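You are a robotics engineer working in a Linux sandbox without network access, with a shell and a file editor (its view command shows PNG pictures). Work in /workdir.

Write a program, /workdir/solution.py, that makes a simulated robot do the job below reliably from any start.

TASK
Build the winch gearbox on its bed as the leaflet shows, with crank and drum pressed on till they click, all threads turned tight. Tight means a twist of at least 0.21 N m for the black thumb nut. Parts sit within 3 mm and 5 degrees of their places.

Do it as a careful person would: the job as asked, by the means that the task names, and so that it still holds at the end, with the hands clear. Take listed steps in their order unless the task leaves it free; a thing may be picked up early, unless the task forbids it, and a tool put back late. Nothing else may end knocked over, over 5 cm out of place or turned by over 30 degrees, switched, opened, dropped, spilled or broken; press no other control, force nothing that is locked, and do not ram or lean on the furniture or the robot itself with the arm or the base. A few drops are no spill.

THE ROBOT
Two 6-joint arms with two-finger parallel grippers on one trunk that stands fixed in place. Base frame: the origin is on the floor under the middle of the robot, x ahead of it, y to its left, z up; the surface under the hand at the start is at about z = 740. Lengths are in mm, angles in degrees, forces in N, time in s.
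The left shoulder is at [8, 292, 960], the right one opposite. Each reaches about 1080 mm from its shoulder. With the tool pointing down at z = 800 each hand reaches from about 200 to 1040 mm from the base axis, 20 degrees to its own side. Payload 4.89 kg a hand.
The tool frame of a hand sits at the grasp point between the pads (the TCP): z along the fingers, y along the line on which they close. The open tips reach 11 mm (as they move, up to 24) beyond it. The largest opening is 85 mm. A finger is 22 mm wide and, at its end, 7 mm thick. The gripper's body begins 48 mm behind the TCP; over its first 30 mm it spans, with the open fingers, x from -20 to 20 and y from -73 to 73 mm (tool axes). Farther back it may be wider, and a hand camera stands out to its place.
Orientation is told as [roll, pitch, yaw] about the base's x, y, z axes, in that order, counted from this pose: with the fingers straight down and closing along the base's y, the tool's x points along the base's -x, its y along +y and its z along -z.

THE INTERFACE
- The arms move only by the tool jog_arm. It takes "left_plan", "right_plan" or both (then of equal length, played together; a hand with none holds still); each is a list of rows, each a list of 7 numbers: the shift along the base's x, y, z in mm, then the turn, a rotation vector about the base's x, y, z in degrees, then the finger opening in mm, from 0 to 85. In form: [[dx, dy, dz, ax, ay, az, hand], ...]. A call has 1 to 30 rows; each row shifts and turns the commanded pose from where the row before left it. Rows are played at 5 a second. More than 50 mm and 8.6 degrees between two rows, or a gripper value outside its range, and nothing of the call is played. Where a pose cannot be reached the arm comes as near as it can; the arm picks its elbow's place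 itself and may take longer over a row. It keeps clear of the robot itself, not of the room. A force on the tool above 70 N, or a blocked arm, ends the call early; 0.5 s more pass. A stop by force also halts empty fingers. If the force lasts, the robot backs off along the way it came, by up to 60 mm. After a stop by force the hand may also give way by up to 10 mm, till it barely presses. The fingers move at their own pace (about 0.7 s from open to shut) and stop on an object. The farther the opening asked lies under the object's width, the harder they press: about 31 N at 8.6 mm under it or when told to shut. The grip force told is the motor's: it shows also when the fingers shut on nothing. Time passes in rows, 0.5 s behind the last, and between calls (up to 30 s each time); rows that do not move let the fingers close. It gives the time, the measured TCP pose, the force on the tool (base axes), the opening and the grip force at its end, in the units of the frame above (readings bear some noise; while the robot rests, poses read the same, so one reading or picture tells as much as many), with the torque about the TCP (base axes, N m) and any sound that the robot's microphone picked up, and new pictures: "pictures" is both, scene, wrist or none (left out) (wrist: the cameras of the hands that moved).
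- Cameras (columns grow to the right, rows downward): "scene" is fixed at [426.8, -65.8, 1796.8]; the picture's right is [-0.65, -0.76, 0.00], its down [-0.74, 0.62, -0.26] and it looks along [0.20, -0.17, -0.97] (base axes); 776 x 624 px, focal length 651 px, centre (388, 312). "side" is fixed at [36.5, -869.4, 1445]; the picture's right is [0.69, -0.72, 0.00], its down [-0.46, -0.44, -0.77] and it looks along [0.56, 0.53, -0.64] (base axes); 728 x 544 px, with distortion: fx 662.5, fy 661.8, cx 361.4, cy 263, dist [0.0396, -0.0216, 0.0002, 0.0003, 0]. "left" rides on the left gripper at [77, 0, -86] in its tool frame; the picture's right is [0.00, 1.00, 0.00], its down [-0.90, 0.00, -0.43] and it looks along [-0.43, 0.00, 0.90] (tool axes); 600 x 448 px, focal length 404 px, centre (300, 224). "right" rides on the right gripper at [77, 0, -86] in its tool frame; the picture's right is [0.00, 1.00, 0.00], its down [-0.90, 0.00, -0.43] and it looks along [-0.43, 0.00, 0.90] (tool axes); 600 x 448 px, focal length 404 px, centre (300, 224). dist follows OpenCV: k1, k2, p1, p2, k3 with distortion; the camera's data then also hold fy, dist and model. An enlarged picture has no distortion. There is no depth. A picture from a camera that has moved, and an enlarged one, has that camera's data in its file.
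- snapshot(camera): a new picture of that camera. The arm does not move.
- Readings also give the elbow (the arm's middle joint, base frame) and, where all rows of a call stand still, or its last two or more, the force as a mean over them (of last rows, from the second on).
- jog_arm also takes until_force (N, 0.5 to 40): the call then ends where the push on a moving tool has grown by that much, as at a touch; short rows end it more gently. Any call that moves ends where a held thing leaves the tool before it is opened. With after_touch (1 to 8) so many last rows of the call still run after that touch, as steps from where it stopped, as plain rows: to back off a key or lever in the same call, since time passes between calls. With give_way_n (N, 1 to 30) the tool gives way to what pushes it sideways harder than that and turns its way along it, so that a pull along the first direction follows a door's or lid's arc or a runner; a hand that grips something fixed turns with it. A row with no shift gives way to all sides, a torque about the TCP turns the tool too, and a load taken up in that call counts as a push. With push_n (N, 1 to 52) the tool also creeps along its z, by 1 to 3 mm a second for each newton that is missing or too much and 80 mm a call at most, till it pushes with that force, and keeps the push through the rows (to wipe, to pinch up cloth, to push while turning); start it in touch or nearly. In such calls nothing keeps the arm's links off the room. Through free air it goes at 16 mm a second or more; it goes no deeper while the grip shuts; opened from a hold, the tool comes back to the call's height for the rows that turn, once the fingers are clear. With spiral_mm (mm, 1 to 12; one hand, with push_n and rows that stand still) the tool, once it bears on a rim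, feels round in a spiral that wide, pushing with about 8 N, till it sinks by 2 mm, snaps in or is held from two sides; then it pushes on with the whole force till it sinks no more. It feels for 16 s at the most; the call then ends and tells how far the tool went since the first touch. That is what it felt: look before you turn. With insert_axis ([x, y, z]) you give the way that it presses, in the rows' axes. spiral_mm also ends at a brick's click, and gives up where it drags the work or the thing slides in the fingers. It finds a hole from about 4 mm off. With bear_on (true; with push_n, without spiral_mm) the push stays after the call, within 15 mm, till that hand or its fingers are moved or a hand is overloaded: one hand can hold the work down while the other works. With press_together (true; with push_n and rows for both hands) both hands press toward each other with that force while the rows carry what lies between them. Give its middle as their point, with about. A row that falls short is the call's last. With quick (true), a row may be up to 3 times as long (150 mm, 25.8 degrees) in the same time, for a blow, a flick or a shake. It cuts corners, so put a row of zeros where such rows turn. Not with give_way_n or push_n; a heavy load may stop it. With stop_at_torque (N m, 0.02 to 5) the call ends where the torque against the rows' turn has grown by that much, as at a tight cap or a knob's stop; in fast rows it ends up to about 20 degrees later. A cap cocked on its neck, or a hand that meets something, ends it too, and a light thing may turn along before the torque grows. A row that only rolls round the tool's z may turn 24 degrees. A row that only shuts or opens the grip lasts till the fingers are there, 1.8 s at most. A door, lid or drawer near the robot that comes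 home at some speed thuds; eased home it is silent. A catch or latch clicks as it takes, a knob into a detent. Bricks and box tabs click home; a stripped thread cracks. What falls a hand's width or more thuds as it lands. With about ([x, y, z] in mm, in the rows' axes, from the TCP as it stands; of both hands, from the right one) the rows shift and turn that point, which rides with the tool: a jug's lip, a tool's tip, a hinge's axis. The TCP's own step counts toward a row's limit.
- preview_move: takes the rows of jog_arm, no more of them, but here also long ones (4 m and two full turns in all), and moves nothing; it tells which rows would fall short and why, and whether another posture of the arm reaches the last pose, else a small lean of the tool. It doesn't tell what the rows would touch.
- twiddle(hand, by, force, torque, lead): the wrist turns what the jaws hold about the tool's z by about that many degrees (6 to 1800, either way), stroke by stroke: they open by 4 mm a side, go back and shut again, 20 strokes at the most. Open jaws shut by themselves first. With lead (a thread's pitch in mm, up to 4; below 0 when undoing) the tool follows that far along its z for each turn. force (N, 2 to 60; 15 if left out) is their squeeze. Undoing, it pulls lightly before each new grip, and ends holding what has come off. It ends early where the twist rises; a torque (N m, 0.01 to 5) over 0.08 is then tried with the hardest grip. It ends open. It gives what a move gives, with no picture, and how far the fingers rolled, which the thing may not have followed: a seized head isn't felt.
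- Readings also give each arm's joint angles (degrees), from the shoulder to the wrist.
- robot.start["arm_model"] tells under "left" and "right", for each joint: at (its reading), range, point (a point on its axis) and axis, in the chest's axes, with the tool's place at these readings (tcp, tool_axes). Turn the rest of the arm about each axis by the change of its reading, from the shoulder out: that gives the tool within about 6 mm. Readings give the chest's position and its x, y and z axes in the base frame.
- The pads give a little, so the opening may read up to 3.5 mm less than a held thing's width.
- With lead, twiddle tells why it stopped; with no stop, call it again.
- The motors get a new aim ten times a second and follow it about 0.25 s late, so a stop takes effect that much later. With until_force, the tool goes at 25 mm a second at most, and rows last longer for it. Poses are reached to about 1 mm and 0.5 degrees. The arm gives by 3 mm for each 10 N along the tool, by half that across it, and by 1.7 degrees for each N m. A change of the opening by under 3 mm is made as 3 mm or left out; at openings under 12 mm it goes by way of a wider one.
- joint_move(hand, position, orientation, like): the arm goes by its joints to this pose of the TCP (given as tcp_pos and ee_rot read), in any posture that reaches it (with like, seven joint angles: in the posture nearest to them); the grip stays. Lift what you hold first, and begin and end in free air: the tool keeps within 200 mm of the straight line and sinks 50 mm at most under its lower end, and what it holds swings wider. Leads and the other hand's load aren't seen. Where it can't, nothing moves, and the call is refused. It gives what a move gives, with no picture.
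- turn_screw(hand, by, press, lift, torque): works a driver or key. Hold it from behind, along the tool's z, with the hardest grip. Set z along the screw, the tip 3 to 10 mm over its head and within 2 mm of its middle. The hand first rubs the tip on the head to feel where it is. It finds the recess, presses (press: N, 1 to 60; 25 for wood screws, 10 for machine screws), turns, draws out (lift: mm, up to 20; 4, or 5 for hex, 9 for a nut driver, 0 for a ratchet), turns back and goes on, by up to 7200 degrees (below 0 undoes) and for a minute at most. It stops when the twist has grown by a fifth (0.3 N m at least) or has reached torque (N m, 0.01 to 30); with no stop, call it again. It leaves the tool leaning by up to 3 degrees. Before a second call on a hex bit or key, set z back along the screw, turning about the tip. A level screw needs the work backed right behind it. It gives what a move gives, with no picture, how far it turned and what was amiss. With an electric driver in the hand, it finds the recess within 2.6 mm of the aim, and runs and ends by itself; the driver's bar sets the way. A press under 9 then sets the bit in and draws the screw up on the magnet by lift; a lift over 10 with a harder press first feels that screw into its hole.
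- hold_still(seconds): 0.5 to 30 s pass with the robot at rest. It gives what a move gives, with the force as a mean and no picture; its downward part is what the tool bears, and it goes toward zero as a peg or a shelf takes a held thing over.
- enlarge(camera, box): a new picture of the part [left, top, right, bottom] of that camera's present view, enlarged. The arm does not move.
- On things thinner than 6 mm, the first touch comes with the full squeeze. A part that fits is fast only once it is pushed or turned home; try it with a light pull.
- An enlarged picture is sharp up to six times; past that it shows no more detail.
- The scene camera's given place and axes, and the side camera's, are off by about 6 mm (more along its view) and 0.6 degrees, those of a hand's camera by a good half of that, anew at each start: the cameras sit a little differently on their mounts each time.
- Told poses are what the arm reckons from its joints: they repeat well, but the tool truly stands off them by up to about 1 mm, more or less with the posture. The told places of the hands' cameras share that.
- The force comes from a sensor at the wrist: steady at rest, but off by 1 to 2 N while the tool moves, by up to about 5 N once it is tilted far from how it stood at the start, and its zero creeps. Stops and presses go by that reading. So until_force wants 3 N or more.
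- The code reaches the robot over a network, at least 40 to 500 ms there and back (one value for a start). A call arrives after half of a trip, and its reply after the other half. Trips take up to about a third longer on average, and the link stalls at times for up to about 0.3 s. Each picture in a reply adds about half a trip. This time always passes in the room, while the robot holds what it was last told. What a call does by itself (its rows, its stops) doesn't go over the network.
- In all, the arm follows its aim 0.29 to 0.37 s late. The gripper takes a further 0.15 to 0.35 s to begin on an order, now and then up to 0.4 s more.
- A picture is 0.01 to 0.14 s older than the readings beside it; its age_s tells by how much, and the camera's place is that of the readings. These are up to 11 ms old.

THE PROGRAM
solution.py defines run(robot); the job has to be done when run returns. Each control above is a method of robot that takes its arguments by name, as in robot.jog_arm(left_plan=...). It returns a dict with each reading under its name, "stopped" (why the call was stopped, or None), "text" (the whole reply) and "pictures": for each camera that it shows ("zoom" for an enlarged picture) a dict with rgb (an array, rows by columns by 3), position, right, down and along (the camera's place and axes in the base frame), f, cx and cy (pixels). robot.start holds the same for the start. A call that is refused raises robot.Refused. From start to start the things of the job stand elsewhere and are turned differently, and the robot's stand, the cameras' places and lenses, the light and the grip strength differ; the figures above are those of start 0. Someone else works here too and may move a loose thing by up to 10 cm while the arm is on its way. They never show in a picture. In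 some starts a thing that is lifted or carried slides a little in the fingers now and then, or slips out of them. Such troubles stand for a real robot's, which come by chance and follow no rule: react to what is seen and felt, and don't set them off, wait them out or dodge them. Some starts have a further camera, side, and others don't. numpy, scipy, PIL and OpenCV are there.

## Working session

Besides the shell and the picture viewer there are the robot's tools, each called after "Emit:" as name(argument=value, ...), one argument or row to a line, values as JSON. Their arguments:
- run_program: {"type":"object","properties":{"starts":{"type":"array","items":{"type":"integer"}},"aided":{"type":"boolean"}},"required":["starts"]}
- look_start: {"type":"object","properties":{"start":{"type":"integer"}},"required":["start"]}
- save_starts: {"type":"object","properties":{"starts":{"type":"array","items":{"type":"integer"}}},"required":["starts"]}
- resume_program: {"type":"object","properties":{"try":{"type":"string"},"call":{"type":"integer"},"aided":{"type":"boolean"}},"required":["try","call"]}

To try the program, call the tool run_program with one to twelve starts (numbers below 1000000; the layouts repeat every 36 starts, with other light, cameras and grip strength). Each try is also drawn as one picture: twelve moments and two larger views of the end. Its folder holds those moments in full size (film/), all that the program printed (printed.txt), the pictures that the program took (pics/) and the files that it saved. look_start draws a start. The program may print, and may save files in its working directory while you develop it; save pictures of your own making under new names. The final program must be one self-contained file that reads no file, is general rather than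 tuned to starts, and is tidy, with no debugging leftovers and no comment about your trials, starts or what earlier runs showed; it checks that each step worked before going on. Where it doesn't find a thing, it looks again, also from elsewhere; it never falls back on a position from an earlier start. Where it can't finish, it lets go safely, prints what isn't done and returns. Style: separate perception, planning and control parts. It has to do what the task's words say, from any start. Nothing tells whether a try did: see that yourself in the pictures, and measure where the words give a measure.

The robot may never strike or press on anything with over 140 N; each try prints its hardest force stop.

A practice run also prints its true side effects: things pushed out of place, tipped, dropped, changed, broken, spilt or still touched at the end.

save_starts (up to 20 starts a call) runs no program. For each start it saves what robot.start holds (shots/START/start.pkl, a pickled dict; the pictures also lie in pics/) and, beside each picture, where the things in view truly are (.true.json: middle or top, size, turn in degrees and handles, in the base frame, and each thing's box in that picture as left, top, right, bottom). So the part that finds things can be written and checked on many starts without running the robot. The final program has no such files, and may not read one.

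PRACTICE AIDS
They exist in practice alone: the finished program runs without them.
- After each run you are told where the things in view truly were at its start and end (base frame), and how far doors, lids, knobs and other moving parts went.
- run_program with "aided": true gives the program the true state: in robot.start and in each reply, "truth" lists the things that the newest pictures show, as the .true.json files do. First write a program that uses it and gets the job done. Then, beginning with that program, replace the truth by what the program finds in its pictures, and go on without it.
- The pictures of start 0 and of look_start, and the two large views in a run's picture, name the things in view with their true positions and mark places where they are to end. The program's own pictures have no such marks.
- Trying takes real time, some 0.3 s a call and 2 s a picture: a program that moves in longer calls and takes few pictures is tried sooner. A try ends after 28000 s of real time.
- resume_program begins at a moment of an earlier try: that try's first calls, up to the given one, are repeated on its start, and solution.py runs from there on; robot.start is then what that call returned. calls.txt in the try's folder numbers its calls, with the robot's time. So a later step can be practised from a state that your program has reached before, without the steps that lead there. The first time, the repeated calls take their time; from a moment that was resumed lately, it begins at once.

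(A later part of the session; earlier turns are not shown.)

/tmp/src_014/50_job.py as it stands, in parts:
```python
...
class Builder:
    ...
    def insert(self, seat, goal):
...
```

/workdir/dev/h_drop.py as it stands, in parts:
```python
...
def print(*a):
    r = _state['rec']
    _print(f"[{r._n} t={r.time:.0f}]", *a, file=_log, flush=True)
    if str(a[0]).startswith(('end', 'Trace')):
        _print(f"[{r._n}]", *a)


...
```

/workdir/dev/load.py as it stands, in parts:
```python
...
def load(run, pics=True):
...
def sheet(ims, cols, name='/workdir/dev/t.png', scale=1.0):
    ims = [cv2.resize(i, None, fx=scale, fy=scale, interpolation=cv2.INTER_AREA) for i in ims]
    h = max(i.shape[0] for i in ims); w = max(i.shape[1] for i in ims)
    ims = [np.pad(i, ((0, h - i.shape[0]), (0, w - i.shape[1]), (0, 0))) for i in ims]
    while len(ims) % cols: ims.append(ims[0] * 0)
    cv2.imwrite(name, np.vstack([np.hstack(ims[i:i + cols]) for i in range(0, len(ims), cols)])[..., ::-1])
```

Emit:
run_program(
  starts=[1072,1073,1074,1075,1076,1077,1078,1079,1080,1081,1082,1083],
)

```text
start 1072: the program ran to its end; ended at 952 s after 277 calls; force stops 0; side effects: none; picture: runs/020_start1072/film.png
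truly, at the start (base frame, mm): steel axle middle [591.0, 9.0, 775.0], turned -94.0 degrees; steel axle middle [589.0, -21.0, 775.0], turned -94.0 degrees; steel axle middle [586.0, -50.0, 775.0], turned -94.0 degrees; steel axle middle [584.0, -80.0, 775.0], turned -94.0 degrees; short spacer middle [650.0, -437.0, 745.0], turned 96.0 degrees; long spacer middle [780.0, -522.0, 750.0], turned 79.0 degrees; crank pinion middle [761.0, -91.0, 767.0], turned -118.0 degrees; double gear middle [688.0, 19.0, 749.0], turned -55.0 degrees; double gear middle [517.0, -192.0, 749.0], turned 33.0 degrees; drum gear middle [878.0, -24.0, 757.0], turned 71.0 degrees; bearing bridge middle [759.0, -255.0, 756.0], turned -91.0 degrees; black thumb nut middle [722.0, -579.0, 747.0], turned -174.0 degrees; black thumb nut middle [702.0, -461.0, 747.0], turned -167.0 degrees; hand crank middle [487.0, -444.0, 760.0], turned 108.0 degrees; string drum middle [562.0, -471.0, 754.0], turned 102.0 degrees; red thumb nut middle [717.0, 310.0, 855.0], turned -90.0 degrees
truly, at the end (base frame, mm): steel axle middle [632.0, -307.0, 782.0], turned -103.0 degrees; steel axle middle [632.0, -269.0, 782.0], turned -80.0 degrees; steel axle middle [632.0, -231.0, 782.0], turned -90.0 degrees; steel axle middle [632.0, -193.0, 782.0], turned -90.0 degrees; short spacer middle [632.0, -269.0, 775.0], turned 93.0 degrees; long spacer middle [632.0, -307.0, 780.0], turned 79.0 degrees; crank pinion middle [632.0, -193.0, 797.0], turned -174.0 degrees; double gear middle [632.0, -269.0, 789.0], turned -52.0 degrees; double gear middle [632.0, -231.0, 779.0], turned 56.0 degrees; drum gear middle [632.0, -307.0, 807.0], turned 56.0 degrees; bearing bridge middle [632.0, -250.0, 805.0], turned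 -90.0 degrees; black thumb nut middle [632.0, -358.0, 816.0], turned 159.0 degrees; black thumb nut middle [632.0, -142.0, 816.0], turned 169.0 degrees; hand crank middle [632.0, -203.0, 831.0], turned -89.0 degrees; string drum middle [632.0, -307.0, 825.0], turned 102.0 degrees; red thumb nut middle [717.0, 530.0, 855.0], turned -90.0 degrees
[277] end, 0 to do, cpu 43, t 952

start 1073: the program ran to its end; ended at 1018 s after 277 calls; force stops 0; side effects: none; picture: runs/020_start1073/film.png
truly, at the start (base frame, mm): steel axle middle [710.0, 12.0, 775.0], turned -78.0 degrees; steel axle middle [717.0, -17.0, 775.0], turned -78.0 degrees; steel axle middle [723.0, -47.0, 775.0], turned -78.0 degrees; steel axle middle [729.0, -76.0, 775.0], turned -78.0 degrees; short spacer middle [647.0, -222.0, 745.0], turned 18.0 degrees; long spacer middle [607.0, -484.0, 750.0], turned 139.0 degrees; crank pinion middle [577.0, -107.0, 767.0], turned 126.0 degrees; double gear middle [495.0, -108.0, 749.0], turned 122.0 degrees; double gear middle [835.0, -34.0, 749.0], turned -130.0 degrees; drum gear middle [695.0, 96.0, 757.0], turned -127.0 degrees; bearing bridge middle [864.0, -279.0, 756.0], turned -110.0 degrees; black thumb nut middle [584.0, -392.0, 747.0], turned 167.0 degrees; black thumb nut middle [693.0, -421.0, 747.0], turned 82.0 degrees; hand crank middle [891.0, -594.0, 760.0], turned 91.0 degrees; string drum middle [831.0, -482.0, 754.0], turned -95.0 degrees; red thumb nut middle [817.0, 310.0, 855.0], turned -90.0 degrees
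truly, at the end (base frame, mm): steel axle middle [732.0, -307.0, 782.0], turned -75.0 degrees; steel axle middle [732.0, -269.0, 782.0], turned -76.0 degrees; steel axle middle [732.0, -231.0, 782.0], turned -77.0 degrees; steel axle middle [732.0, -193.0, 782.0], turned -79.0 degrees; short spacer middle [732.0, -269.0, 775.0], turned 3.0 degrees; long spacer middle [732.0, -307.0, 780.0], turned 137.0 degrees; crank pinion middle [733.0, -193.0, 797.0], turned 130.0 degrees; double gear middle [732.0, -231.0, 779.0], turned 126.0 degrees; double gear middle [732.0, -269.0, 789.0], turned -129.0 degrees; drum gear middle [732.0, -307.0, 807.0], turned -127.0 degrees; bearing bridge middle [732.0, -250.0, 805.0], turned -90.0 degrees; black thumb nut middle [732.0, -142.0, 816.0], turned 144.0 degrees; black thumb nut middle [732.0, -358.0, 816.0], turned 59.0 degrees; hand crank middle [733.0, -203.0, 831.0], turned -90.0 degrees; string drum middle [732.0, -307.0, 825.0], turned -96.0 degrees
[277] end, 0 to do, cpu 42, t 1017

start 1074: the program ran to its end; ended at 1031 s after 277 calls; force stops 0; side effects: none; picture: runs/020_start1074/film.png
truly, at the start (base frame, mm): steel axle middle [808.0, 21.0, 775.0], turned -92.0 degrees; steel axle middle [807.0, -9.0, 775.0], turned -92.0 degrees; steel axle middle [806.0, -39.0, 775.0], turned -92.0 degrees; steel axle middle [805.0, -69.0, 775.0], turned -92.0 degrees; short spacer middle [818.0, -436.0, 745.0], turned 103.0 degrees; long spacer middle [940.0, -403.0, 750.0], turned 89.0 degrees; crank pinion middle [727.0, -3.0, 767.0], turned -165.0 degrees; double gear middle [722.0, 87.0, 749.0], turned 174.0 degrees; double gear middle [917.0, 26.0, 749.0], turned -170.0 degrees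; drum gear middle [826.0, 100.0, 757.0], turned 134.0 degrees; bearing bridge middle [946.0, -215.0, 756.0], turned -83.0 degrees; black thumb nut middle [710.0, -240.0, 747.0], turned 175.0 degrees; black thumb nut middle [717.0, -425.0, 747.0], turned -148.0 degrees; hand crank middle [767.0, -182.0, 760.0], turned 92.0 degrees; string drum middle [839.0, -529.0, 754.0], turned -65.0 degrees; red thumb nut middle [917.0, 310.0, 855.0], turned -90.0 degrees
truly, at the end (base frame, mm): steel axle middle [832.0, -307.0, 782.0], turned -91.0 degrees; steel axle middle [832.0, -269.0, 782.0], turned -81.0 degrees; steel axle middle [832.0, -231.0, 782.0], turned -89.0 degrees; steel axle middle [832.0, -193.0, 782.0], turned -91.0 degrees; short spacer middle [832.0, -269.0, 775.0], turned 95.0 degrees; long spacer middle [832.0, -307.0, 780.0], turned 90.0 degrees; crank pinion middle [832.0, -193.0, 797.0], turned 156.0 degrees; double gear middle [832.0, -231.0, 779.0], turned -163.0 degrees; double gear middle [832.0, -269.0, 789.0], turned -139.0 degrees; drum gear middle [832.0, -307.0, 807.0], turned 75.0 degrees; bearing bridge middle [832.0, -250.0, 805.0], turned -90.0 degrees; black thumb nut middle [832.0, -358.0, 816.0], turned 151.0 degrees; black thumb nut middle [832.0, -142.0, 816.0], turned -164.0 degrees; hand crank middle [834.0, -203.0, 831.0], turned -83.0 degrees; string drum middle [832.0, -307.0, 825.0], turned -65.0 degrees
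[277] end, 0 to do, cpu 44, t 1031

start 1075: the program ran to its end; ended at 1109 s after 302 calls; force stops 0; side effects: none; picture: runs/020_start1075/film.png
truly, at the start (base frame, mm): steel axle middle [743.0, 16.0, 775.0], turned -89.0 degrees; steel axle middle [743.0, -14.0, 775.0], turned -89.0 degrees; steel axle middle [744.0, -44.0, 775.0], turned -89.0 degrees; steel axle middle [745.0, -74.0, 775.0], turned -89.0 degrees; short spacer middle [593.0, -503.0, 745.0], turned -126.0 degrees; long spacer middle [755.0, -450.0, 750.0], turned -116.0 degrees; crank pinion middle [635.0, 19.0, 767.0], turned 168.0 degrees; double gear middle [837.0, -82.0, 749.0], turned 134.0 degrees; double gear middle [593.0, -181.0, 749.0], turned 94.0 degrees; drum gear middle [978.0, -24.0, 757.0], turned -176.0 degrees; bearing bridge middle [892.0, -299.0, 756.0], turned -89.0 degrees; black thumb nut middle [971.0, -123.0, 747.0], turned -160.0 degrees; black thumb nut middle [655.0, -261.0, 747.0], turned -160.0 degrees; hand crank middle [655.0, -324.0, 760.0], turned 96.0 degrees; string drum middle [810.0, -508.0, 754.0], turned -147.0 degrees; red thumb nut middle [867.0, 310.0, 855.0], turned -90.0 degrees
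truly, at the end (base frame, mm): steel axle middle [783.0, -307.0, 782.0], turned -82.0 degrees; steel axle middle [782.0, -269.0, 782.0], turned -89.0 degrees; steel axle middle [782.0, -231.0, 782.0], turned -92.0 degrees; steel axle middle [782.0, -193.0, 782.0], turned -89.0 degrees; short spacer middle [782.0, -269.0, 775.0], turned -125.0 degrees; long spacer middle [783.0, -307.0, 780.0], turned -115.0 degrees; crank pinion middle [783.0, -192.0, 797.0], turned 152.0 degrees; double gear middle [782.0, -268.0, 789.0], turned 119.0 degrees; double gear middle [783.0, -231.0, 779.0], turned 97.0 degrees; drum gear middle [783.0, -307.0, 807.0], turned -172.0 degrees; bearing bridge middle [783.0, -250.0, 805.0], turned -90.0 degrees; black thumb nut middle [782.0, -358.0, 816.0], turned 169.0 degrees; black thumb nut middle [782.0, -142.0, 816.0], turned 155.0 degrees; hand crank middle [783.0, -202.0, 831.0], turned -88.0 degrees; string drum middle [783.0, -307.0, 825.0], turned -128.0 degrees
[249] drum: it is no longer where it was seen
[302] end, 0 to do, cpu 43, t 1109

start 1076: the program ran to its end; ended at 1620 s after 549 calls; force stops 0; side effects: none; picture: runs/020_start1076/film.png
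truly, at the start (base frame, mm): steel axle middle [746.0, 9.0, 775.0], turned -87.0 degrees; steel axle middle [747.0, -21.0, 775.0], turned -87.0 degrees; steel axle middle [749.0, -51.0, 775.0], turned -87.0 degrees; steel axle middle [750.0, -81.0, 775.0], turned -87.0 degrees; short spacer middle [975.0, -560.0, 745.0], turned -6.0 degrees; long spacer middle [776.0, -437.0, 750.0], turned -118.0 degrees; crank pinion middle [927.0, -15.0, 767.0], turned -92.0 degrees; double gear middle [649.0, -146.0, 749.0], turned -167.0 degrees; double gear middle [965.0, 160.0, 749.0], turned -100.0 degrees; drum gear middle [823.0, 0.0, 757.0], turned -107.0 degrees; bearing bridge middle [893.0, -208.0, 756.0], turned -77.0 degrees; black thumb nut middle [671.0, -221.0, 747.0], turned 56.0 degrees; black thumb nut middle [784.0, -511.0, 747.0], turned 47.0 degrees; hand crank middle [916.0, -410.0, 760.0], turned -103.0 degrees; string drum middle [870.0, -511.0, 754.0], turned -39.0 degrees; axle block middle [748.0, -36.0, 751.0], turned -87.0 degrees
truly, at the end (base frame, mm): steel axle middle [782.0, -269.0, 782.0], turned -93.0 degrees; steel axle middle [782.0, -231.0, 782.0], turned -78.0 degrees; steel axle middle [783.0, -307.0, 782.0], turned -99.0 degrees; steel axle middle [782.0, -193.0, 782.0], turned -92.0 degrees; short spacer middle [782.0, -269.0, 775.0], turned -56.0 degrees; long spacer middle [783.0, -307.0, 780.0], turned -114.0 degrees; crank pinion middle [783.0, -192.0, 797.0], turned -63.0 degrees; double gear middle [782.0, -230.0, 779.0], turned -179.0 degrees; double gear middle [782.0, -269.0, 789.0], turned -120.0 degrees; drum gear middle [783.0, -307.0, 807.0], turned -107.0 degrees; bearing bridge middle [783.0, -250.0, 805.0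], turned -90.0 degrees; black thumb nut middle [782.0, -142.0, 816.0], turned 31.0 degrees; black thumb nut middle [782.0, -358.0, 816.0], turned 21.0 degrees; hand crank middle [783.0, -202.0, 831.0], turned -90.0 degrees; string drum middle [783.0, -307.0, 825.0], turned -40.0 degrees
[76] axle 2: stopped in row 7 (right hand): the held thing left the tool; the commanded pose is now the measured one
[353] short spacer: the fingers did not close on it
[549] end, 0 to do, cpu 73, t 1620

start 1077: the program ran to its end; ended at 932 s after 271 calls; force stops 0; side effects: none; picture: runs/020_start1077/film.png
truly, at the start (base frame, mm): steel axle middle [697.0, -35.0, 775.0], turned -98.0 degrees; steel axle middle [693.0, -65.0, 775.0], turned -98.0 degrees; steel axle middle [688.0, -94.0, 775.0], turned -98.0 degrees; steel axle middle [684.0, -124.0, 775.0], turned -98.0 degrees; short spacer middle [803.0, -196.0, 745.0], turned 17.0 degrees; long spacer middle [815.0, -395.0, 750.0], turned 140.0 degrees; crank pinion middle [596.0, -340.0, 767.0], turned 14.0 degrees; double gear middle [842.0, -56.0, 749.0], turned 116.0 degrees; double gear middle [982.0, -40.0, 749.0], turned -18.0 degrees; drum gear middle [605.0, -219.0, 757.0], turned 41.0 degrees; bearing bridge middle [877.0, -257.0, 756.0], turned -81.0 degrees; black thumb nut middle [639.0, -447.0, 747.0], turned 177.0 degrees; black thumb nut middle [727.0, -477.0, 747.0], turned -43.0 degrees; hand crank middle [916.0, -529.0, 760.0], turned -83.0 degrees; string drum middle [911.0, -633.0, 754.0], turned 173.0 degrees; axle block middle [691.0, -79.0, 751.0], turned -98.0 degrees
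truly, at the end (base frame, mm): steel axle middle [732.0, -357.0, 782.0], turned -101.0 degrees; steel axle middle [732.0, -319.0, 782.0], turned -104.0 degrees; steel axle middle [732.0, -281.0, 782.0], turned -105.0 degrees; steel axle middle [732.0, -243.0, 782.0], turned -104.0 degrees; short spacer middle [732.0, -319.0, 775.0], turned 63.0 degrees; long spacer middle [732.0, -357.0, 780.0], turned 139.0 degrees; crank pinion middle [733.0, -243.0, 797.0], turned 7.0 degrees; double gear middle [732.0, -280.0, 779.0], turned 112.0 degrees; double gear middle [732.0, -319.0, 789.0], turned 11.0 degrees; drum gear middle [733.0, -357.0, 807.0], turned 41.0 degrees; bearing bridge middle [732.0, -300.0, 805.0], turned -90.0 degrees; black thumb nut middle [732.0, -192.0, 816.0], turned 149.0 degrees; black thumb nut middle [732.0, -408.0, 816.0], turned -68.0 degrees; hand crank middle [733.0, -253.0, 831.0], turned -89.0 degrees; string drum middle [733.0, -357.0, 825.0], turned 173.0 degrees
[271] end, 0 to do, cpu 43, t 932

start 1078: the program ran to its end; ended at 1068 s after 293 calls; force stops 0; side effects: none; picture: runs/020_start1078/film.png
truly, at the start (base frame, mm): steel axle middle [674.0, -93.0, 775.0], turned -125.0 degrees; steel axle middle [657.0, -118.0, 775.0], turned -125.0 degrees; steel axle middle [639.0, -142.0, 775.0], turned -125.0 degrees; steel axle middle [622.0, -167.0, 775.0], turned -125.0 degrees; short spacer middle [599.0, -386.0, 745.0], turned 101.0 degrees; long spacer middle [836.0, -582.0, 750.0], turned -38.0 degrees; crank pinion middle [671.0, -28.0, 767.0], turned 93.0 degrees; double gear middle [687.0, 67.0, 749.0], turned -29.0 degrees; double gear middle [998.0, 32.0, 749.0], turned -171.0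 degrees; drum gear middle [860.0, 68.0, 757.0], turned 89.0 degrees; bearing bridge middle [904.0, -215.0, 756.0], turned -86.0 degrees; black thumb nut middle [870.0, -427.0, 747.0], turned 167.0 degrees; black thumb nut middle [898.0, -527.0, 747.0], turned 15.0 degrees; hand crank middle [772.0, -515.0, 760.0], turned 18.0 degrees; string drum middle [701.0, -405.0, 754.0], turned -76.0 degrees; axle block middle [648.0, -130.0, 751.0], turned -125.0 degrees
truly, at the end (base frame, mm): steel axle middle [783.0, -307.0, 782.0], turned -134.0 degrees; steel axle middle [783.0, -269.0, 782.0], turned -122.0 degrees; steel axle middle [782.0, -231.0, 782.0], turned -120.0 degrees; steel axle middle [782.0, -192.0, 782.0], turned -124.0 degrees; short spacer middle [782.0, -269.0, 775.0], turned 102.0 degrees; long spacer middle [782.0, -307.0, 780.0], turned -38.0 degrees; crank pinion middle [782.0, -192.0, 797.0], turned 87.0 degrees; double gear middle [782.0, -231.0, 779.0], turned -33.0 degrees; double gear middle [783.0, -269.0, 789.0], turned -168.0 degrees; drum gear middle [783.0, -307.0, 807.0], turned 90.0 degrees; bearing bridge middle [783.0, -250.0, 805.0], turned -90.0 degrees; black thumb nut middle [782.0, -142.0, 816.0], turned 144.0 degrees; black thumb nut middle [782.0, -358.0, 816.0], turned -5.0 degrees; hand crank middle [783.0, -202.0, 831.0], turned -89.0 degrees; string drum middle [783.0, -307.0, 825.0], turned -76.0 degrees
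[293] end, 0 to do, cpu 43, t 1068

start 1079: the program ran to its end; ended at 948 s after 279 calls; force stops 0; side effects: none; picture: runs/020_start1079/film.png
truly, at the start (base frame, mm): steel axle middle [603.0, -55.0, 775.0], turned -124.0 degrees; steel axle middle [587.0, -80.0, 775.0], turned -124.0 degrees; steel axle middle [570.0, -105.0, 775.0], turned -124.0 degrees; steel axle middle [554.0, -130.0, 775.0], turned -124.0 degrees; short spacer middle [603.0, -324.0, 745.0], turned 103.0 degrees; long spacer middle [897.0, -487.0, 750.0], turned 155.0 degrees; crank pinion middle [583.0, -369.0, 767.0], turned 71.0 degrees; double gear middle [677.0, 33.0, 749.0], turned 11.0 degrees; double gear middle [881.0, -61.0, 749.0], turned 92.0 degrees; drum gear middle [982.0, -91.0, 757.0], turned -132.0 degrees; bearing bridge middle [861.0, -242.0, 756.0], turned -90.0 degrees; black thumb nut middle [825.0, -435.0, 747.0], turned 54.0 degrees; black thumb nut middle [659.0, -379.0, 747.0], turned -135.0 degrees; hand crank middle [826.0, -530.0, 760.0], turned -33.0 degrees; string drum middle [647.0, -454.0, 754.0], turned -94.0 degrees; red thumb nut middle [817.0, 260.0, 855.0], turned -90.0 degrees
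truly, at the end (base frame, mm): steel axle middle [732.0, -357.0, 782.0], turned -124.0 degrees; steel axle middle [733.0, -319.0, 782.0], turned -121.0 degrees; steel axle middle [732.0, -281.0, 782.0], turned -123.0 degrees; steel axle middle [732.0, -243.0, 782.0], turned -121.0 degrees; short spacer middle [732.0, -319.0, 775.0], turned 105.0 degrees; long spacer middle [732.0, -357.0, 780.0], turned 155.0 degrees; crank pinion middle [733.0, -243.0, 797.0], turned 72.0 degrees; double gear middle [732.0, -281.0, 779.0], turned 10.0 degrees; double gear middle [733.0, -319.0, 789.0], turned 94.0 degrees; drum gear middle [733.0, -358.0, 807.0], turned -131.0 degrees; bearing bridge middle [733.0, -300.0, 805.0], turned -90.0 degrees; black thumb nut middle [732.0, -408.0, 816.0], turned 31.0 degrees; black thumb nut middle [732.0, -192.0, 816.0], turned -154.0 degrees; hand crank middle [733.0, -253.0, 831.0], turned -90.0 degrees; string drum middle [733.0, -358.0, 825.0], turned -94.0 degrees
[279] end, 0 to do, cpu 41, t 948

start 1080: the program ran to its end; ended at 993 s after 294 calls; force stops 0; side effects: none; picture: runs/020_start1080/film.png
truly, at the start (base frame, mm): steel axle middle [592.0, -49.0, 775.0], turned -119.0 degrees; steel axle middle [577.0, -75.0, 775.0], turned -119.0 degrees; steel axle middle [563.0, -102.0, 775.0], turned -119.0 degrees; steel axle middle [549.0, -128.0, 775.0], turned -119.0 degrees; short spacer middle [490.0, -681.0, 745.0], turned 144.0 degrees; long spacer middle [570.0, -562.0, 750.0], turned -104.0 degrees; crank pinion middle [823.0, -28.0, 767.0], turned -109.0 degrees; double gear middle [481.0, -205.0, 749.0], turned 157.0 degrees; double gear middle [773.0, -129.0, 749.0], turned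 -67.0 degrees; drum gear middle [743.0, -32.0, 757.0], turned -10.0 degrees; bearing bridge middle [768.0, -388.0, 756.0], turned -96.0 degrees; black thumb nut middle [501.0, -624.0, 747.0], turned -153.0 degrees; black thumb nut middle [692.0, -736.0, 747.0], turned -21.0 degrees; hand crank middle [518.0, -423.0, 760.0], turned 123.0 degrees; string drum middle [787.0, -590.0, 754.0], turned 1.0 degrees; red thumb nut middle [717.0, 210.0, 855.0], turned -90.0 degrees
truly, at the end (base frame, mm): steel axle middle [632.0, -407.0, 782.0], turned -120.0 degrees; steel axle middle [632.0, -369.0, 782.0], turned -121.0 degrees; steel axle middle [632.0, -331.0, 782.0], turned -123.0 degrees; steel axle middle [632.0, -292.0, 782.0], turned -120.0 degrees; short spacer middle [632.0, -369.0, 775.0], turned 142.0 degrees; long spacer middle [632.0, -407.0, 780.0], turned -104.0 degrees; crank pinion middle [632.0, -292.0, 797.0], turned -111.0 degrees; double gear middle [632.0, -331.0, 779.0], turned 157.0 degrees; double gear middle [632.0, -368.0, 789.0], turned -68.0 degrees; drum gear middle [633.0, -407.0, 807.0], turned -9.0 degrees; bearing bridge middle [632.0, -350.0, 805.0], turned -90.0 degrees; black thumb nut middle [632.0, -242.0, 816.0], turned -173.0 degrees; black thumb nut middle [632.0, -458.0, 816.0], turned -45.0 degrees; hand crank middle [632.0, -302.0, 831.0], turned -90.0 degrees; string drum middle [633.0, -407.0, 825.0], turned 1.0 degrees; red thumb nut middle [717.0, 430.0, 855.0], turned -90.0 degrees
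[199] thumb nut 1: the fingers did not close on it
[294] end, 0 to do, cpu 45, t 993

start 1081: the program ran to its end; ended at 966 s after 284 calls; force stops 0; side effects: none; picture: runs/020_start1081/film.png
truly, at the start (base frame, mm): steel axle middle [598.0, 32.0, 775.0], turned -82.0 degrees; steel axle middle [602.0, 2.0, 775.0], turned -82.0 degrees; steel axle middle [606.0, -28.0, 775.0], turned -82.0 degrees; steel axle middle [610.0, -57.0, 775.0], turned -82.0 degrees; short spacer middle [635.0, -524.0, 745.0], turned 129.0 degrees; long spacer middle [508.0, -379.0, 750.0], turned 139.0 degrees; crank pinion middle [720.0, -133.0, 767.0], turned 105.0 degrees; double gear middle [431.0, -40.0, 749.0], turned -68.0 degrees; double gear middle [529.0, -115.0, 749.0], turned 95.0 degrees; drum gear middle [760.0, -11.0, 757.0], turned -110.0 degrees; bearing bridge middle [792.0, -211.0, 756.0], turned -84.0 degrees; black thumb nut middle [736.0, -379.0, 747.0], turned 117.0 degrees; black thumb nut middle [535.0, -594.0, 747.0], turned 77.0 degrees; hand crank middle [546.0, -240.0, 760.0], turned -23.0 degrees; string drum middle [490.0, -498.0, 754.0], turned -101.0 degrees; red thumb nut middle [717.0, 310.0, 855.0], turned -90.0 degrees
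truly, at the end (base frame, mm): steel axle middle [632.0, -307.0, 782.0], turned -76.0 degrees; steel axle middle [632.0, -269.0, 782.0], turned -76.0 degrees; steel axle middle [632.0, -231.0, 782.0], turned -80.0 degrees; steel axle middle [632.0, -193.0, 782.0], turned -79.0 degrees; short spacer middle [632.0, -269.0, 775.0], turned 114.0 degrees; long spacer middle [632.0, -307.0, 780.0], turned 139.0 degrees; crank pinion middle [632.0, -193.0, 797.0], turned 125.0 degrees; double gear middle [632.0, -231.0, 779.0], turned -71.0 degrees; double gear middle [632.0, -269.0, 789.0], turned 95.0 degrees; drum gear middle [632.0, -307.0, 807.0], turned -110.0 degrees; bearing bridge middle [632.0, -250.0, 805.0], turned -90.0 degrees; black thumb nut middle [632.0, -358.0, 816.0], turned 93.0 degrees; black thumb nut middle [632.0, -142.0, 816.0], turned 55.0 degrees; hand crank middle [633.0, -203.0, 831.0], turned -86.0 degrees; string drum middle [632.0, -307.0, 825.0], turned -102.0 degrees; wheel guard middle [717.0, 420.0, 844.0], turned -90.0 degrees
[284] end, 0 to do, cpu 40, t 966

start 1082: the program ran to its end; ended at 952 s after 275 calls; force stops 0; side effects: none; picture: runs/020_start1082/film.png
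truly, at the start (base frame, mm): steel axle middle [709.0, -19.0, 775.0], turned -113.0 degrees; steel axle middle [697.0, -47.0, 775.0], turned -113.0 degrees; steel axle middle [685.0, -75.0, 775.0], turned -113.0 degrees; steel axle middle [674.0, -102.0, 775.0], turned -113.0 degrees; short spacer middle [839.0, -474.0, 745.0], turned -69.0 degrees; long spacer middle [627.0, -558.0, 750.0], turned -40.0 degrees; crank pinion middle [854.0, 25.0, 767.0], turned 8.0 degrees; double gear middle [698.0, 74.0, 749.0], turned -71.0 degrees; double gear middle [695.0, -264.0, 749.0], turned 72.0 degrees; drum gear middle [1012.0, -56.0, 757.0], turned 128.0 degrees; bearing bridge middle [904.0, -248.0, 756.0], turned -82.0 degrees; black thumb nut middle [688.0, -186.0, 747.0], turned 5.0 degrees; black thumb nut middle [765.0, -488.0, 747.0], turned -139.0 degrees; hand crank middle [682.0, -352.0, 760.0], turned 133.0 degrees; string drum middle [813.0, -555.0, 754.0], turned -138.0 degrees; axle block middle [691.0, -61.0, 751.0], turned -113.0 degrees
truly, at the end (base frame, mm): steel axle middle [782.0, -357.0, 782.0], turned -121.0 degrees; steel axle middle [782.0, -319.0, 782.0], turned -107.0 degrees; steel axle middle [782.0, -281.0, 782.0], turned -120.0 degrees; steel axle middle [782.0, -243.0, 782.0], turned -120.0 degrees; short spacer middle [782.0, -319.0, 775.0], turned -76.0 degrees; long spacer middle [782.0, -357.0, 780.0], turned -39.0 degrees; crank pinion middle [782.0, -243.0, 797.0], turned -29.0 degrees; double gear middle [782.0, -319.0, 789.0], turned -69.0 degrees; double gear middle [781.0, -281.0, 779.0], turned 94.0 degrees; drum gear middle [782.0, -357.0, 807.0], turned 131.0 degrees; bearing bridge middle [782.0, -300.0, 805.0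], turned -90.0 degrees; black thumb nut middle [782.0, -192.0, 816.0], turned -16.0 degrees; black thumb nut middle [782.0, -408.0, 816.0], turned -164.0 degrees; hand crank middle [782.0, -253.0, 831.0], turned -90.0 degrees; string drum middle [782.0, -357.0, 825.0], turned -138.0 degrees
[275] end, 0 to do, cpu 42, t 952

start 1083: the program ran to its end; ended at 1000 s after 277 calls; force stops 0; side effects: none; picture: runs/020_start1083/film.png
truly, at the start (base frame, mm): steel axle middle [492.0, 18.0, 775.0], turned -88.0 degrees; steel axle middle [493.0, -12.0, 775.0], turned -88.0 degrees; steel axle middle [493.0, -42.0, 775.0], turned -88.0 degrees; steel axle middle [494.0, -72.0, 775.0], turned -88.0 degrees; short spacer middle [592.0, -622.0, 745.0], turned -163.0 degrees; long spacer middle [685.0, -399.0, 750.0], turned 100.0 degrees; crank pinion middle [307.0, -28.0, 767.0], turned 54.0 degrees; double gear middle [583.0, -48.0, 749.0], turned -6.0 degrees; double gear middle [607.0, 51.0, 749.0], turned -72.0 degrees; drum gear middle [706.0, 35.0, 757.0], turned -23.0 degrees; bearing bridge middle [651.0, -248.0, 756.0], turned -87.0 degrees; black thumb nut middle [398.0, -297.0, 747.0], turned 1.0 degrees; black thumb nut middle [412.0, -235.0, 747.0], turned 24.0 degrees; hand crank middle [592.0, -302.0, 760.0], turned -99.0 degrees; string drum middle [533.0, -503.0, 754.0], turned 141.0 degrees; red thumb nut middle [617.0, 310.0, 855.0], turned -90.0 degrees
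truly, at the end (base frame, mm): steel axle middle [532.0, -307.0, 782.0], turned -91.0 degrees; steel axle middle [532.0, -269.0, 782.0], turned -93.0 degrees; steel axle middle [532.0, -231.0, 782.0], turned -90.0 degrees; steel axle middle [532.0, -192.0, 782.0], turned -92.0 degrees; short spacer middle [532.0, -269.0, 775.0], turned -162.0 degrees; long spacer middle [532.0, -307.0, 780.0], turned 101.0 degrees; crank pinion middle [532.0, -192.0, 797.0], turned 78.0 degrees; double gear middle [532.0, -230.0, 779.0], turned -10.0 degrees; double gear middle [532.0, -269.0, 789.0], turned -74.0 degrees; drum gear middle [532.0, -307.0, 807.0], turned -24.0 degrees; bearing bridge middle [532.0, -250.0, 805.0], turned -90.0 degrees; black thumb nut middle [532.0, -142.0, 816.0], turned -22.0 degrees; black thumb nut middle [532.0, -358.0, 816.0], turned -4.0 degrees; hand crank middle [532.0, -202.0, 831.0], turned -90.0 degrees; string drum middle [532.0, -307.0, 825.0], turned 141.0 degrees; red thumb nut middle [617.0, 530.0, 855.0], turned -90.0 degrees
[277] end, 0 to do, cpu 43, t 1000
```

View /workdir/runs/020_start1076/film.png

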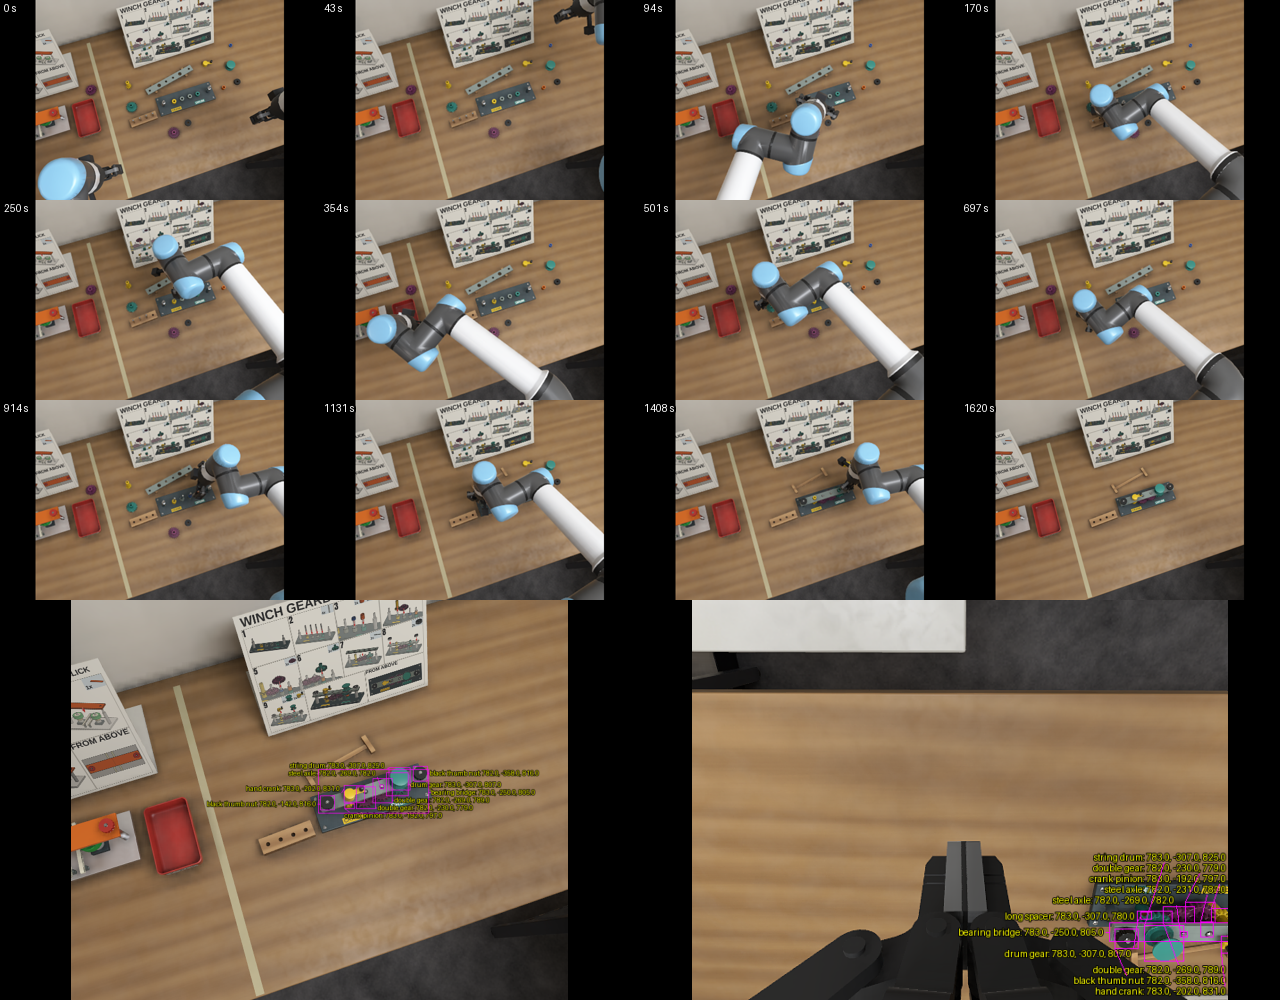

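```bash
cd /workdir; cat runs/020_start1076/log.txt; cat runs/020_start1080/log.txt; cat dev/tl.sh; cat dev/show.py; cat dev/load.py
```

```text
[70 t=161] done: axle 1
[76 t=174] axle 2: stopped in row 7 (right hand): the held thing left the tool; the commanded pose is now the measured one
[287 t=688] done: axle 2
[303 t=724] done: axle 3
[346 t=809] done: axle 4
[353 t=824] short spacer: the fingers did not close on it
[378 t=883] done: short spacer
[390 t=914] done: long spacer
[402 t=943] done: crank pinion
[416 t=977] done: first double gear
[439 t=1045] done: second double gear
[454 t=1082] done: drum gear
[466 t=1112] done: bridge
[488 t=1309] done: thumb nut 1
[510 t=1520] done: thumb nut 2
[527 t=1560] done: drum
[548 t=1616] done: crank
[549 t=1620] end, 0 to do, cpu 73, t 1620
[68 t=150] done: axle 1
[80 t=178] done: axle 2
[93 t=208] done: axle 3
[106 t=238] done: axle 4
[119 t=269] done: short spacer
[131 t=297] done: long spacer
[143 t=328] done: crank pinion
[155 t=356] done: first double gear
[167 t=384] done: second double gear
[180 t=414] done: drum gear
[192 t=441] done: bridge
[199 t=455] thumb nut 1: the fingers did not close on it
[236 t=697] done: thumb nut 1
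[258 t=902] done: thumb nut 2
[275 t=939] done: drum
[293 t=990] done: crank
[294 t=993] end, 0 to do, cpu 45, t 993
#!/bin/bash
# tl.sh run a b name
cd /workdir; python3 dev/show.py $1 $2 $3 "$4" | grep -vE "view>send" | python3 -c "
import sys,re
p=None
for l in sys.stdin:
    if '[(' in l:
        s=l[l.index('[('):]
        if s!=p: print(l[:l.index('[(')],s.strip()[:230])
        p=s
    elif not l.rstrip().endswith('[]'): print(l.rstrip()[:150])
"
import sys; sys.path.insert(0,'/workdir/dev')
from load import *
run=sys.argv[1]; a=int(sys.argv[2]) if len(sys.argv)>2 else 0; b=int(sys.argv[3]) if len(sys.argv)>3 else 10**6
for n,name,given,r,note in load(run,False):
    if a<=n<=b:
        h='left' if ('left_plan' in given or given.get('camera')=='left' or given.get('hand')=='left') else 'right'
        st='>'.join(s for s in note.get('stack',[]) if s not in('run','build','fit','call','jog','follow','bring'))[-24:]
        if name=='enlarge':
            if len(sys.argv)>4: print(n,st,[(t['centre'],t['yaw'],t['tilt']) for t in r.get('truth') or [] if sys.argv[4] in t['name']])
            continue
        plan=np.array(given.get(h+'_plan',[[0]*7]))
        o=' '.join(f'{k[:6]}={v}' for k,v in given.items() if not k.endswith('_plan') and k not in('camera','hand','insert_axis','box','about'))
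        f=lambda v,d=1:' '.join(f'{x:.{d}f}' for x in v)
        stop=(r.get('stopped') or '').replace('the force on the tool changed by as much as was asked','touch').replace('; the commanded pose is now the measured one','').replace('stopped in row','row').replace(' (right hand)','')
        print(n,h[0],st,f"{len(plan)}r[{f(plan[:,:6].sum(0),0)}]{plan[-1,6]:.0f}",o,'->',f(r[h+'_tcp_pos']),'|',f(r[h+'_ee_rot'],0),'w',r.get(h+'_width'),'F',f(r[h+'_ft_force'],0),stop[:70],r.get('heard') or '')
import pickle, cv2, glob, sys, numpy as np
np.set_printoptions(precision=2, suppress=True, linewidth=170)
def core():
    ns = {'__name__': 'core'}
    import types
    m = types.ModuleType('core'); sys.modules['core'] = m
    for f in sorted(glob.glob('/workdir/src/*.py')):
        exec(compile(open(f).read(), f, 'exec'), m.__dict__)
    return m
def load(run, pics=True):
    f = open((glob.glob(f'/workdir/runs/{run}/rec.pkl') or glob.glob(f'/workdir/runs/{run}*/rec.pkl'))[0], 'rb'); out = []
    while True:
        try: x = pickle.load(f)
        except Exception: break
        if pics:
            for p in x[3]['pictures'].values(): p['rgb'] = cv2.imdecode(p['rgb'], 1)
        while len(out) < x[0]: out.append((len(out), 'refused') + out[-1][2:])
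        out.append(x)
    return out
def sheet(ims, cols, name='/workdir/dev/t.png', scale=1.0):
    ims = [cv2.resize(i, None, fx=scale, fy=scale, interpolation=cv2.INTER_AREA) for i in ims]
    h = max(i.shape[0] for i in ims); w = max(i.shape[1] for i in ims)
    ims = [np.pad(i, ((0, h - i.shape[0]), (0, w - i.shape[1]), (0, 0))) for i in ims]
    while len(ims) % cols: ims.append(ims[0] * 0)
    cv2.imwrite(name, np.vstack([np.hstack(ims[i:i + cols]) for i in range(0, len(ims), cols)])[..., ::-1])
```

```bash
cd /workdir; python3 dev/show.py 020_start1076 345 378 | cut -c1-190; echo; python3 dev/show.py 020_start1080 190 222 | cut -c1-190
```

```text
345 r _on_pin>view>send>travel 18r[14 16 16 -1 -10 110]85  -> 798.1 -290.9 898.1 | 0 -12 49 w 85.1 F 1 -2 -1  
347 r pick>send>travel 11r[168 -278 -56 -4 3 -4]38  -> 965.4 -568.3 841.8 | -0 -8 45 w 38.4 F 1 -1 -1  
349 r pick 5r[5 2 -34 0 0 -0]38  -> 970.1 -565.8 807.8 | -0 -8 45 w 38.4 F 1 -1 -1  
350 r pick>feel 13r[4 4 -40 0 0 -0]38 until_=8.0 -> 974.1 -562.0 766.9 | 0 -7 45 w 38.4 F 1 -1 -1  
351 r pick>grip 1r[0 0 0 0 0 0]0  -> 974.1 -562.0 766.8 | 0 -7 45 w 0.0 F 1 -1 -1  
352 r pick>grip 1r[0 0 0 0 0 0]38  -> 974.1 -562.0 766.9 | 0 -7 45 w 38.1 F 1 -1 -1  
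353 r pick>back_off 7r[-6 -7 74 0 0 0]38  -> 967.6 -569.3 842.2 | 0 -7 45 w 38.1 F 1 -1 -1  
354 r enexpr>>view>send>travel 10r[-20 9 141 -0 -0 -45]85  -> 948.1 -560.4 983.2 | 0 -7 -0 w 85.1 F 1 -1 -1  
356 r enexpr>>view>send>travel 25r[4 42 -2 -13 7 120]85  -> 951.5 -518.0 980.4 | 0 11 120 w 85.1 F 0 -1 -2  
358 r enexpr>>view>send>travel 8r[-35 -110 -136 11 8 15]85  -> 915.8 -628.2 844.7 | -0 -3 135 w 85.1 F 1 -1 -0  
360 r enexpr>>view>send>travel 14r[29 -12 4 11 2 -75]85  -> 944.1 -640.5 849.0 | 0 -15 60 w 85.1 F 1 -2 -1  
362 r enexpr>>view>send>travel 16r[5 -16 0 -0 0 -90]85  -> 950.6 -655.6 849.6 | 0 -15 -30 w 85.1 F 0 -1 -2  
364 r enexpr>>view>send>travel 16r[-28 -23 -5 10 3 -90]85  -> 922.3 -678.0 843.9 | -0 -3 -120 w 85.1 F 1 -1 -0  
366 r pick>send>travel 5r[18 25 -2 3 -2 5]38  -> 941.0 -652.6 842.0 | 0 0 -115 w 38.1 F 1 -1 -0  
368 r pick 5r[-0 0 -36 -0 0 -0]38  -> 940.6 -652.8 806.1 | -0 0 -115 w 38.1 F 1 -1 -0  
369 r pick>feel 13r[0 0 -40 -0 -0 -0]38 until_=8.0 -> 940.5 -652.7 767.3 | 0 -0 -115 w 38.1 F 1 -1 -0  
370 r pick>grip 1r[0 0 0 0 0 0]0  -> 940.5 -652.7 767.2 | 0 -0 -115 w 15.1 F 1 -1 0  
371 r place>lower>travel 20r[-230 166 18 0 -0 -1]0  -> 710.0 -486.1 785.7 | 0 0 -116 w 15.1 F 1 -2 -0  
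372 r place>lower>travel 20r[72 217 68 0 -0 -4]0  -> 782.4 -269.2 853.1 | 0 0 -120 w 15.1 F 1 -1 -1  
373 r place>lower>feel 20r[0 -0 -61 -0 0 -0]0 until_=8.0 -> 782.1 -269.0 797.5 | 0 -0 -120 w 15.1 F 1 -2 0 row 20: touch; the commanded pose now lies on the row's line, as far a 
374 r place>release>grip 1r[0 0 0 0 0 0]26  -> 782.0 -269.0 797.4 | 0 -0 -120 w 26.0 F 1 -2 -0  
375 r place>release>back_off 7r[0 1 75 0 0 0]26  -> 782.3 -269.1 872.2 | 0 -1 -120 w 26.0 F 1 -1 -1  
377 r _on_pin>view>send>travel 18r[22 -4 -6 -9 -4 110]85  -> 804.3 -273.4 866.1 | -0 -12 -10 w 85.1 F 1 -1 -2  

191 r _on_pin>view>send>travel 18r[-19 3 88 6 -9 -110]85  -> 611.4 -342.0 986.7 | 0 -12 -20 w 84.9 F 0 0 0  
193 r pick>send>travel 11r[-113 -281 -145 3 12 5]51  -> 497.8 -623.3 841.7 | 0 0 -15 w 50.7 F -1 0 0  
195 r pick 5r[2 -1 -35 0 0 0]51  -> 499.9 -624.7 806.4 | 0 0 -15 w 50.7 F -1 -0 0  
196 r pick>feel 13r[-0 1 -40 0 0 -0]51 until_=8.0 -> 500.0 -624.5 766.1 | 0 0 -15 w 50.7 F -1 0 -0  
197 r pick>grip 1r[0 0 0 0 0 0]0  -> 500.0 -624.4 766.1 | 0 0 -15 w 0.0 F -1 0 -0  
198 r pick>grip 1r[0 0 0 0 0 0]51  -> 500.0 -624.5 766.1 | 0 0 -15 w 50.7 F -1 0 0  
199 r pick>back_off 7r[0 0 75 0 0 0]51  -> 500.1 -624.5 840.9 | 0 0 -15 w 50.7 F -0 -0 0  
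200 r enexpr>>view>send>travel 7r[22 0 144 1 5 15]85  -> 521.7 -623.8 984.7 | -0 5 -0 w 85.2 F -1 -1 0  
202 r enexpr>>view>send>travel 20r[-33 19 -0 0 0 120]85  -> 488.0 -605.4 984.6 | 0 5 120 w 85.2 F 0 -1 -0  
204 r enexpr>>view>send>travel 24r[-16 17 -65 4 -6 -161]85  -> 472.6 -587.8 919.1 | -0 -6 -41 w 85.2 F -1 -0 1  
205 r enexpr>>view>send>travel 23r[-15 16 -62 -6 3 -154]85  -> 457.4 -571.0 856.0 | -0 -15 165 w 85.2 F -0 -1 1  
207 r enexpr>>view>send>travel 19r[5 2 1 -0 -0 127]85  -> 462.5 -569.3 857.7 | -0 -15 -68 w 85.2 F -0 0 1  
208 r enexpr>>view>send>travel 19r[5 2 1 0 -0 127]85  -> 467.7 -567.1 858.7 | -0 -15 60 w 85.2 F 0 -0 -0  
210 r enexpr>>view>send>travel 16r[3 -11 -1 0 0 -90]85  -> 470.5 -578.1 857.8 | 0 -15 -30 w 85.2 F -1 1 0  
212 r enexpr>>view>send>travel 16r[-10 -3 -0 -0 0 -90]85  -> 460.1 -581.0 858.5 | -0 -15 -120 w 85.2 F -1 -1 0  
214 r pick>send>travel 8r[3 8 -17 10 -11 -30]51  -> 463.4 -573.1 841.2 | -0 -0 -150 w 51.3 F -1 -0 0  
216 r pick 5r[0 -0 -35 -0 -0 -0]51  -> 464.1 -572.5 806.5 | -0 -0 -150 w 51.3 F -1 -0 0  
217 r pick>feel 13r[-0 -1 -40 0 -0 -0]51 until_=8.0 -> 464.4 -572.7 766.4 | 0 0 -150 w 51.3 F -0 -0 1  
218 r pick>grip 1r[0 0 0 0 0 0]0  -> 464.3 -572.7 766.4 | 0 0 -150 w 30.0 F 0 -0 0  
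219 r place>lower>travel 16r[28 256 18 0 0 0]0  -> 491.0 -317.0 784.2 | 0 0 -150 w 30.0 F -1 -1 0  
220 r place>lower>travel 16r[140 76 81 0 0 0]0  -> 631.5 -241.7 865.4 | -0 0 -150 w 30.0 F -1 -0 -0  
221 r place>lower>feel 8r[1 1 -27 -0 -0 0]0 until_=8.0 -> 632.1 -241.8 842.8 | 0 0 -150 w 30.0 F -0 -0 1 row 8: touch; the commanded pose now lies on the row's line, as far al 
222 r place>release>grip 1r[0 0 0 0 0 0]39  -> 631.5 -240.5 842.6 | 0 0 -150 w 38.7 F -0 -1 1  
```

```bash
cd /workdir; python3 - <<'E'
import sys; sys.path.insert(0,'dev')
from load import *
r=load('020_start1076',False)
p=None
for n,name,g,rep,note in r[70:290]:
    st='>'.join(s for s in note.get('stack',[]) if s not in('run','build','fit','call','jog','follow','travel','send','view','look','<genexpr>','park','grip','back_off','feel'))
    ax=[(l,np.round(t[3]).tolist(),round(float(np.degrees(np.arccos(t[4][2,2]))))) for l in('loose','missing') for t in note[l] if t[0]=='axle']
    if (st,ax)!=p: print(n,st,ax)
    p=(st,ax)
E
```

```text
70 check_seat>height_on_pin [('loose', [747.0, 9.0, 745.0], 0), ('loose', [748.0, -21.0, 745.0], 0), ('loose', [750.0, -51.0, 745.0], 0)]
71 pick [('loose', [747.0, 9.0, 745.0], 0), ('loose', [748.0, -21.0, 745.0], 0), ('loose', [750.0, -51.0, 745.0], 0)]
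72 pick [('loose', [747.0, 9.0, 745.0], 0), ('loose', [748.0, -21.0, 745.0], 0), ('missing', [750.0, -51.0, 745.0], 0)]
73 pick [('loose', [747.0, 9.0, 745.0], 0), ('loose', [748.0, -21.0, 745.0], 0), ('missing', [750.0, -52.0, 745.0], 0)]
76 place>lower [('loose', [747.0, 9.0, 745.0], 0), ('loose', [748.0, -21.0, 745.0], 0)]
77 let_go [('loose', [747.0, 9.0, 745.0], 0), ('loose', [748.0, -21.0, 745.0], 0), ('missing', [715.0, -59.0, 771.0], 0)]
78 plan>find [('loose', [747.0, 9.0, 745.0], 0), ('loose', [748.0, -21.0, 745.0], 0), ('missing', [715.0, -59.0, 771.0], 0)]
82 plan>find>examine [('loose', [747.0, 9.0, 745.0], 0), ('loose', [748.0, -21.0, 745.0], 0), ('missing', [715.0, -59.0, 771.0], 0)]
108 plan>find>survey [('loose', [747.0, 9.0, 745.0], 0), ('loose', [748.0, -21.0, 745.0], 0), ('missing', [715.0, -59.0, 771.0], 0)]
128 plan>find>examine [('loose', [747.0, 9.0, 745.0], 0), ('loose', [748.0, -21.0, 745.0], 0), ('missing', [715.0, -59.0, 771.0], 0)]
163 plan>find>survey [('loose', [747.0, 9.0, 745.0], 0), ('loose', [748.0, -21.0, 745.0], 0), ('missing', [715.0, -59.0, 771.0], 0)]
183 plan>find>examine [('loose', [747.0, 9.0, 745.0], 0), ('loose', [748.0, -21.0, 745.0], 0), ('missing', [715.0, -59.0, 771.0], 0)]
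218 plan>find>survey [('loose', [747.0, 9.0, 745.0], 0), ('loose', [748.0, -21.0, 745.0], 0), ('missing', [715.0, -59.0, 771.0], 0)]
238 plan>find>examine [('loose', [747.0, 9.0, 745.0], 0), ('loose', [748.0, -21.0, 745.0], 0), ('missing', [715.0, -59.0, 771.0], 0)]
274 pick [('loose', [747.0, 9.0, 745.0], 0), ('loose', [748.0, -21.0, 745.0], 0)]
275 pick [('loose', [747.0, 9.0, 745.0], 0), ('missing', [748.0, -21.0, 745.0], 0)]
276 pick [('loose', [747.0, 9.0, 745.0], 0), ('missing', [749.0, -22.0, 745.0], 0)]
279 place>lower [('loose', [747.0, 9.0, 745.0], 0)]
281 place>lower>press [('loose', [747.0, 9.0, 745.0], 0)]
282 place>lower [('loose', [747.0, 9.0, 745.0], 0)]
283 place>release [('loose', [747.0, 9.0, 745.0], 0)]
285 check_seat>height_on_pin [('loose', [747.0, 9.0, 745.0], 0)]
288 pick [('loose', [747.0, 9.0, 745.0], 0)]
289 pick [('missing', [747.0, 9.0, 745.0], 0)]
```

```bash
cd /workdir; python3 - <<'E'
import sys; sys.path.insert(0,'dev')
from load import *
r=load('020_start1076',True)
p=None
for n,name,g,rep,note in r[300:348]:
    st='>'.join(s for s in note.get('stack',[]) if s not in('run','build','fit','call','jog','follow','travel','send','view','look','<genexpr>','park','grip','back_off','feel'))
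    ax=[(l,np.round(t[3]).tolist(),round(float(np.degrees(np.arccos(t[4][2,2]))))) for l in('loose','missing') for t in note[l] if t[0]=='axle']
    if (st,ax)!=p: print(n,st,ax)
    p=(st,ax)
ims=[(n,rep['pictures']['zoom']['rgb']) for n,name,g,rep,note in r[77:100]+r[304:322] if name=='enlarge']
ims=[cv2.putText(cv2.resize(i,(400,300)),str(n),(5,20),0,0.7,(255,255,0),2) for n,i in ims]
sheet(ims[:20],4)
E
```

```text
300 place>release []
301 check_seat>height_on_pin []
304 plan>find>survey []
324 plan>find>note_rack []
332 pick [('loose', [752.0, -52.0, 745.0], 0)]
333 pick [('missing', [752.0, -52.0, 745.0], 0)]
337 place>lower []
340 place>lower>press []
341 place>lower []
342 place>release []
344 check_seat>height_on_pin []
347 pick []
```

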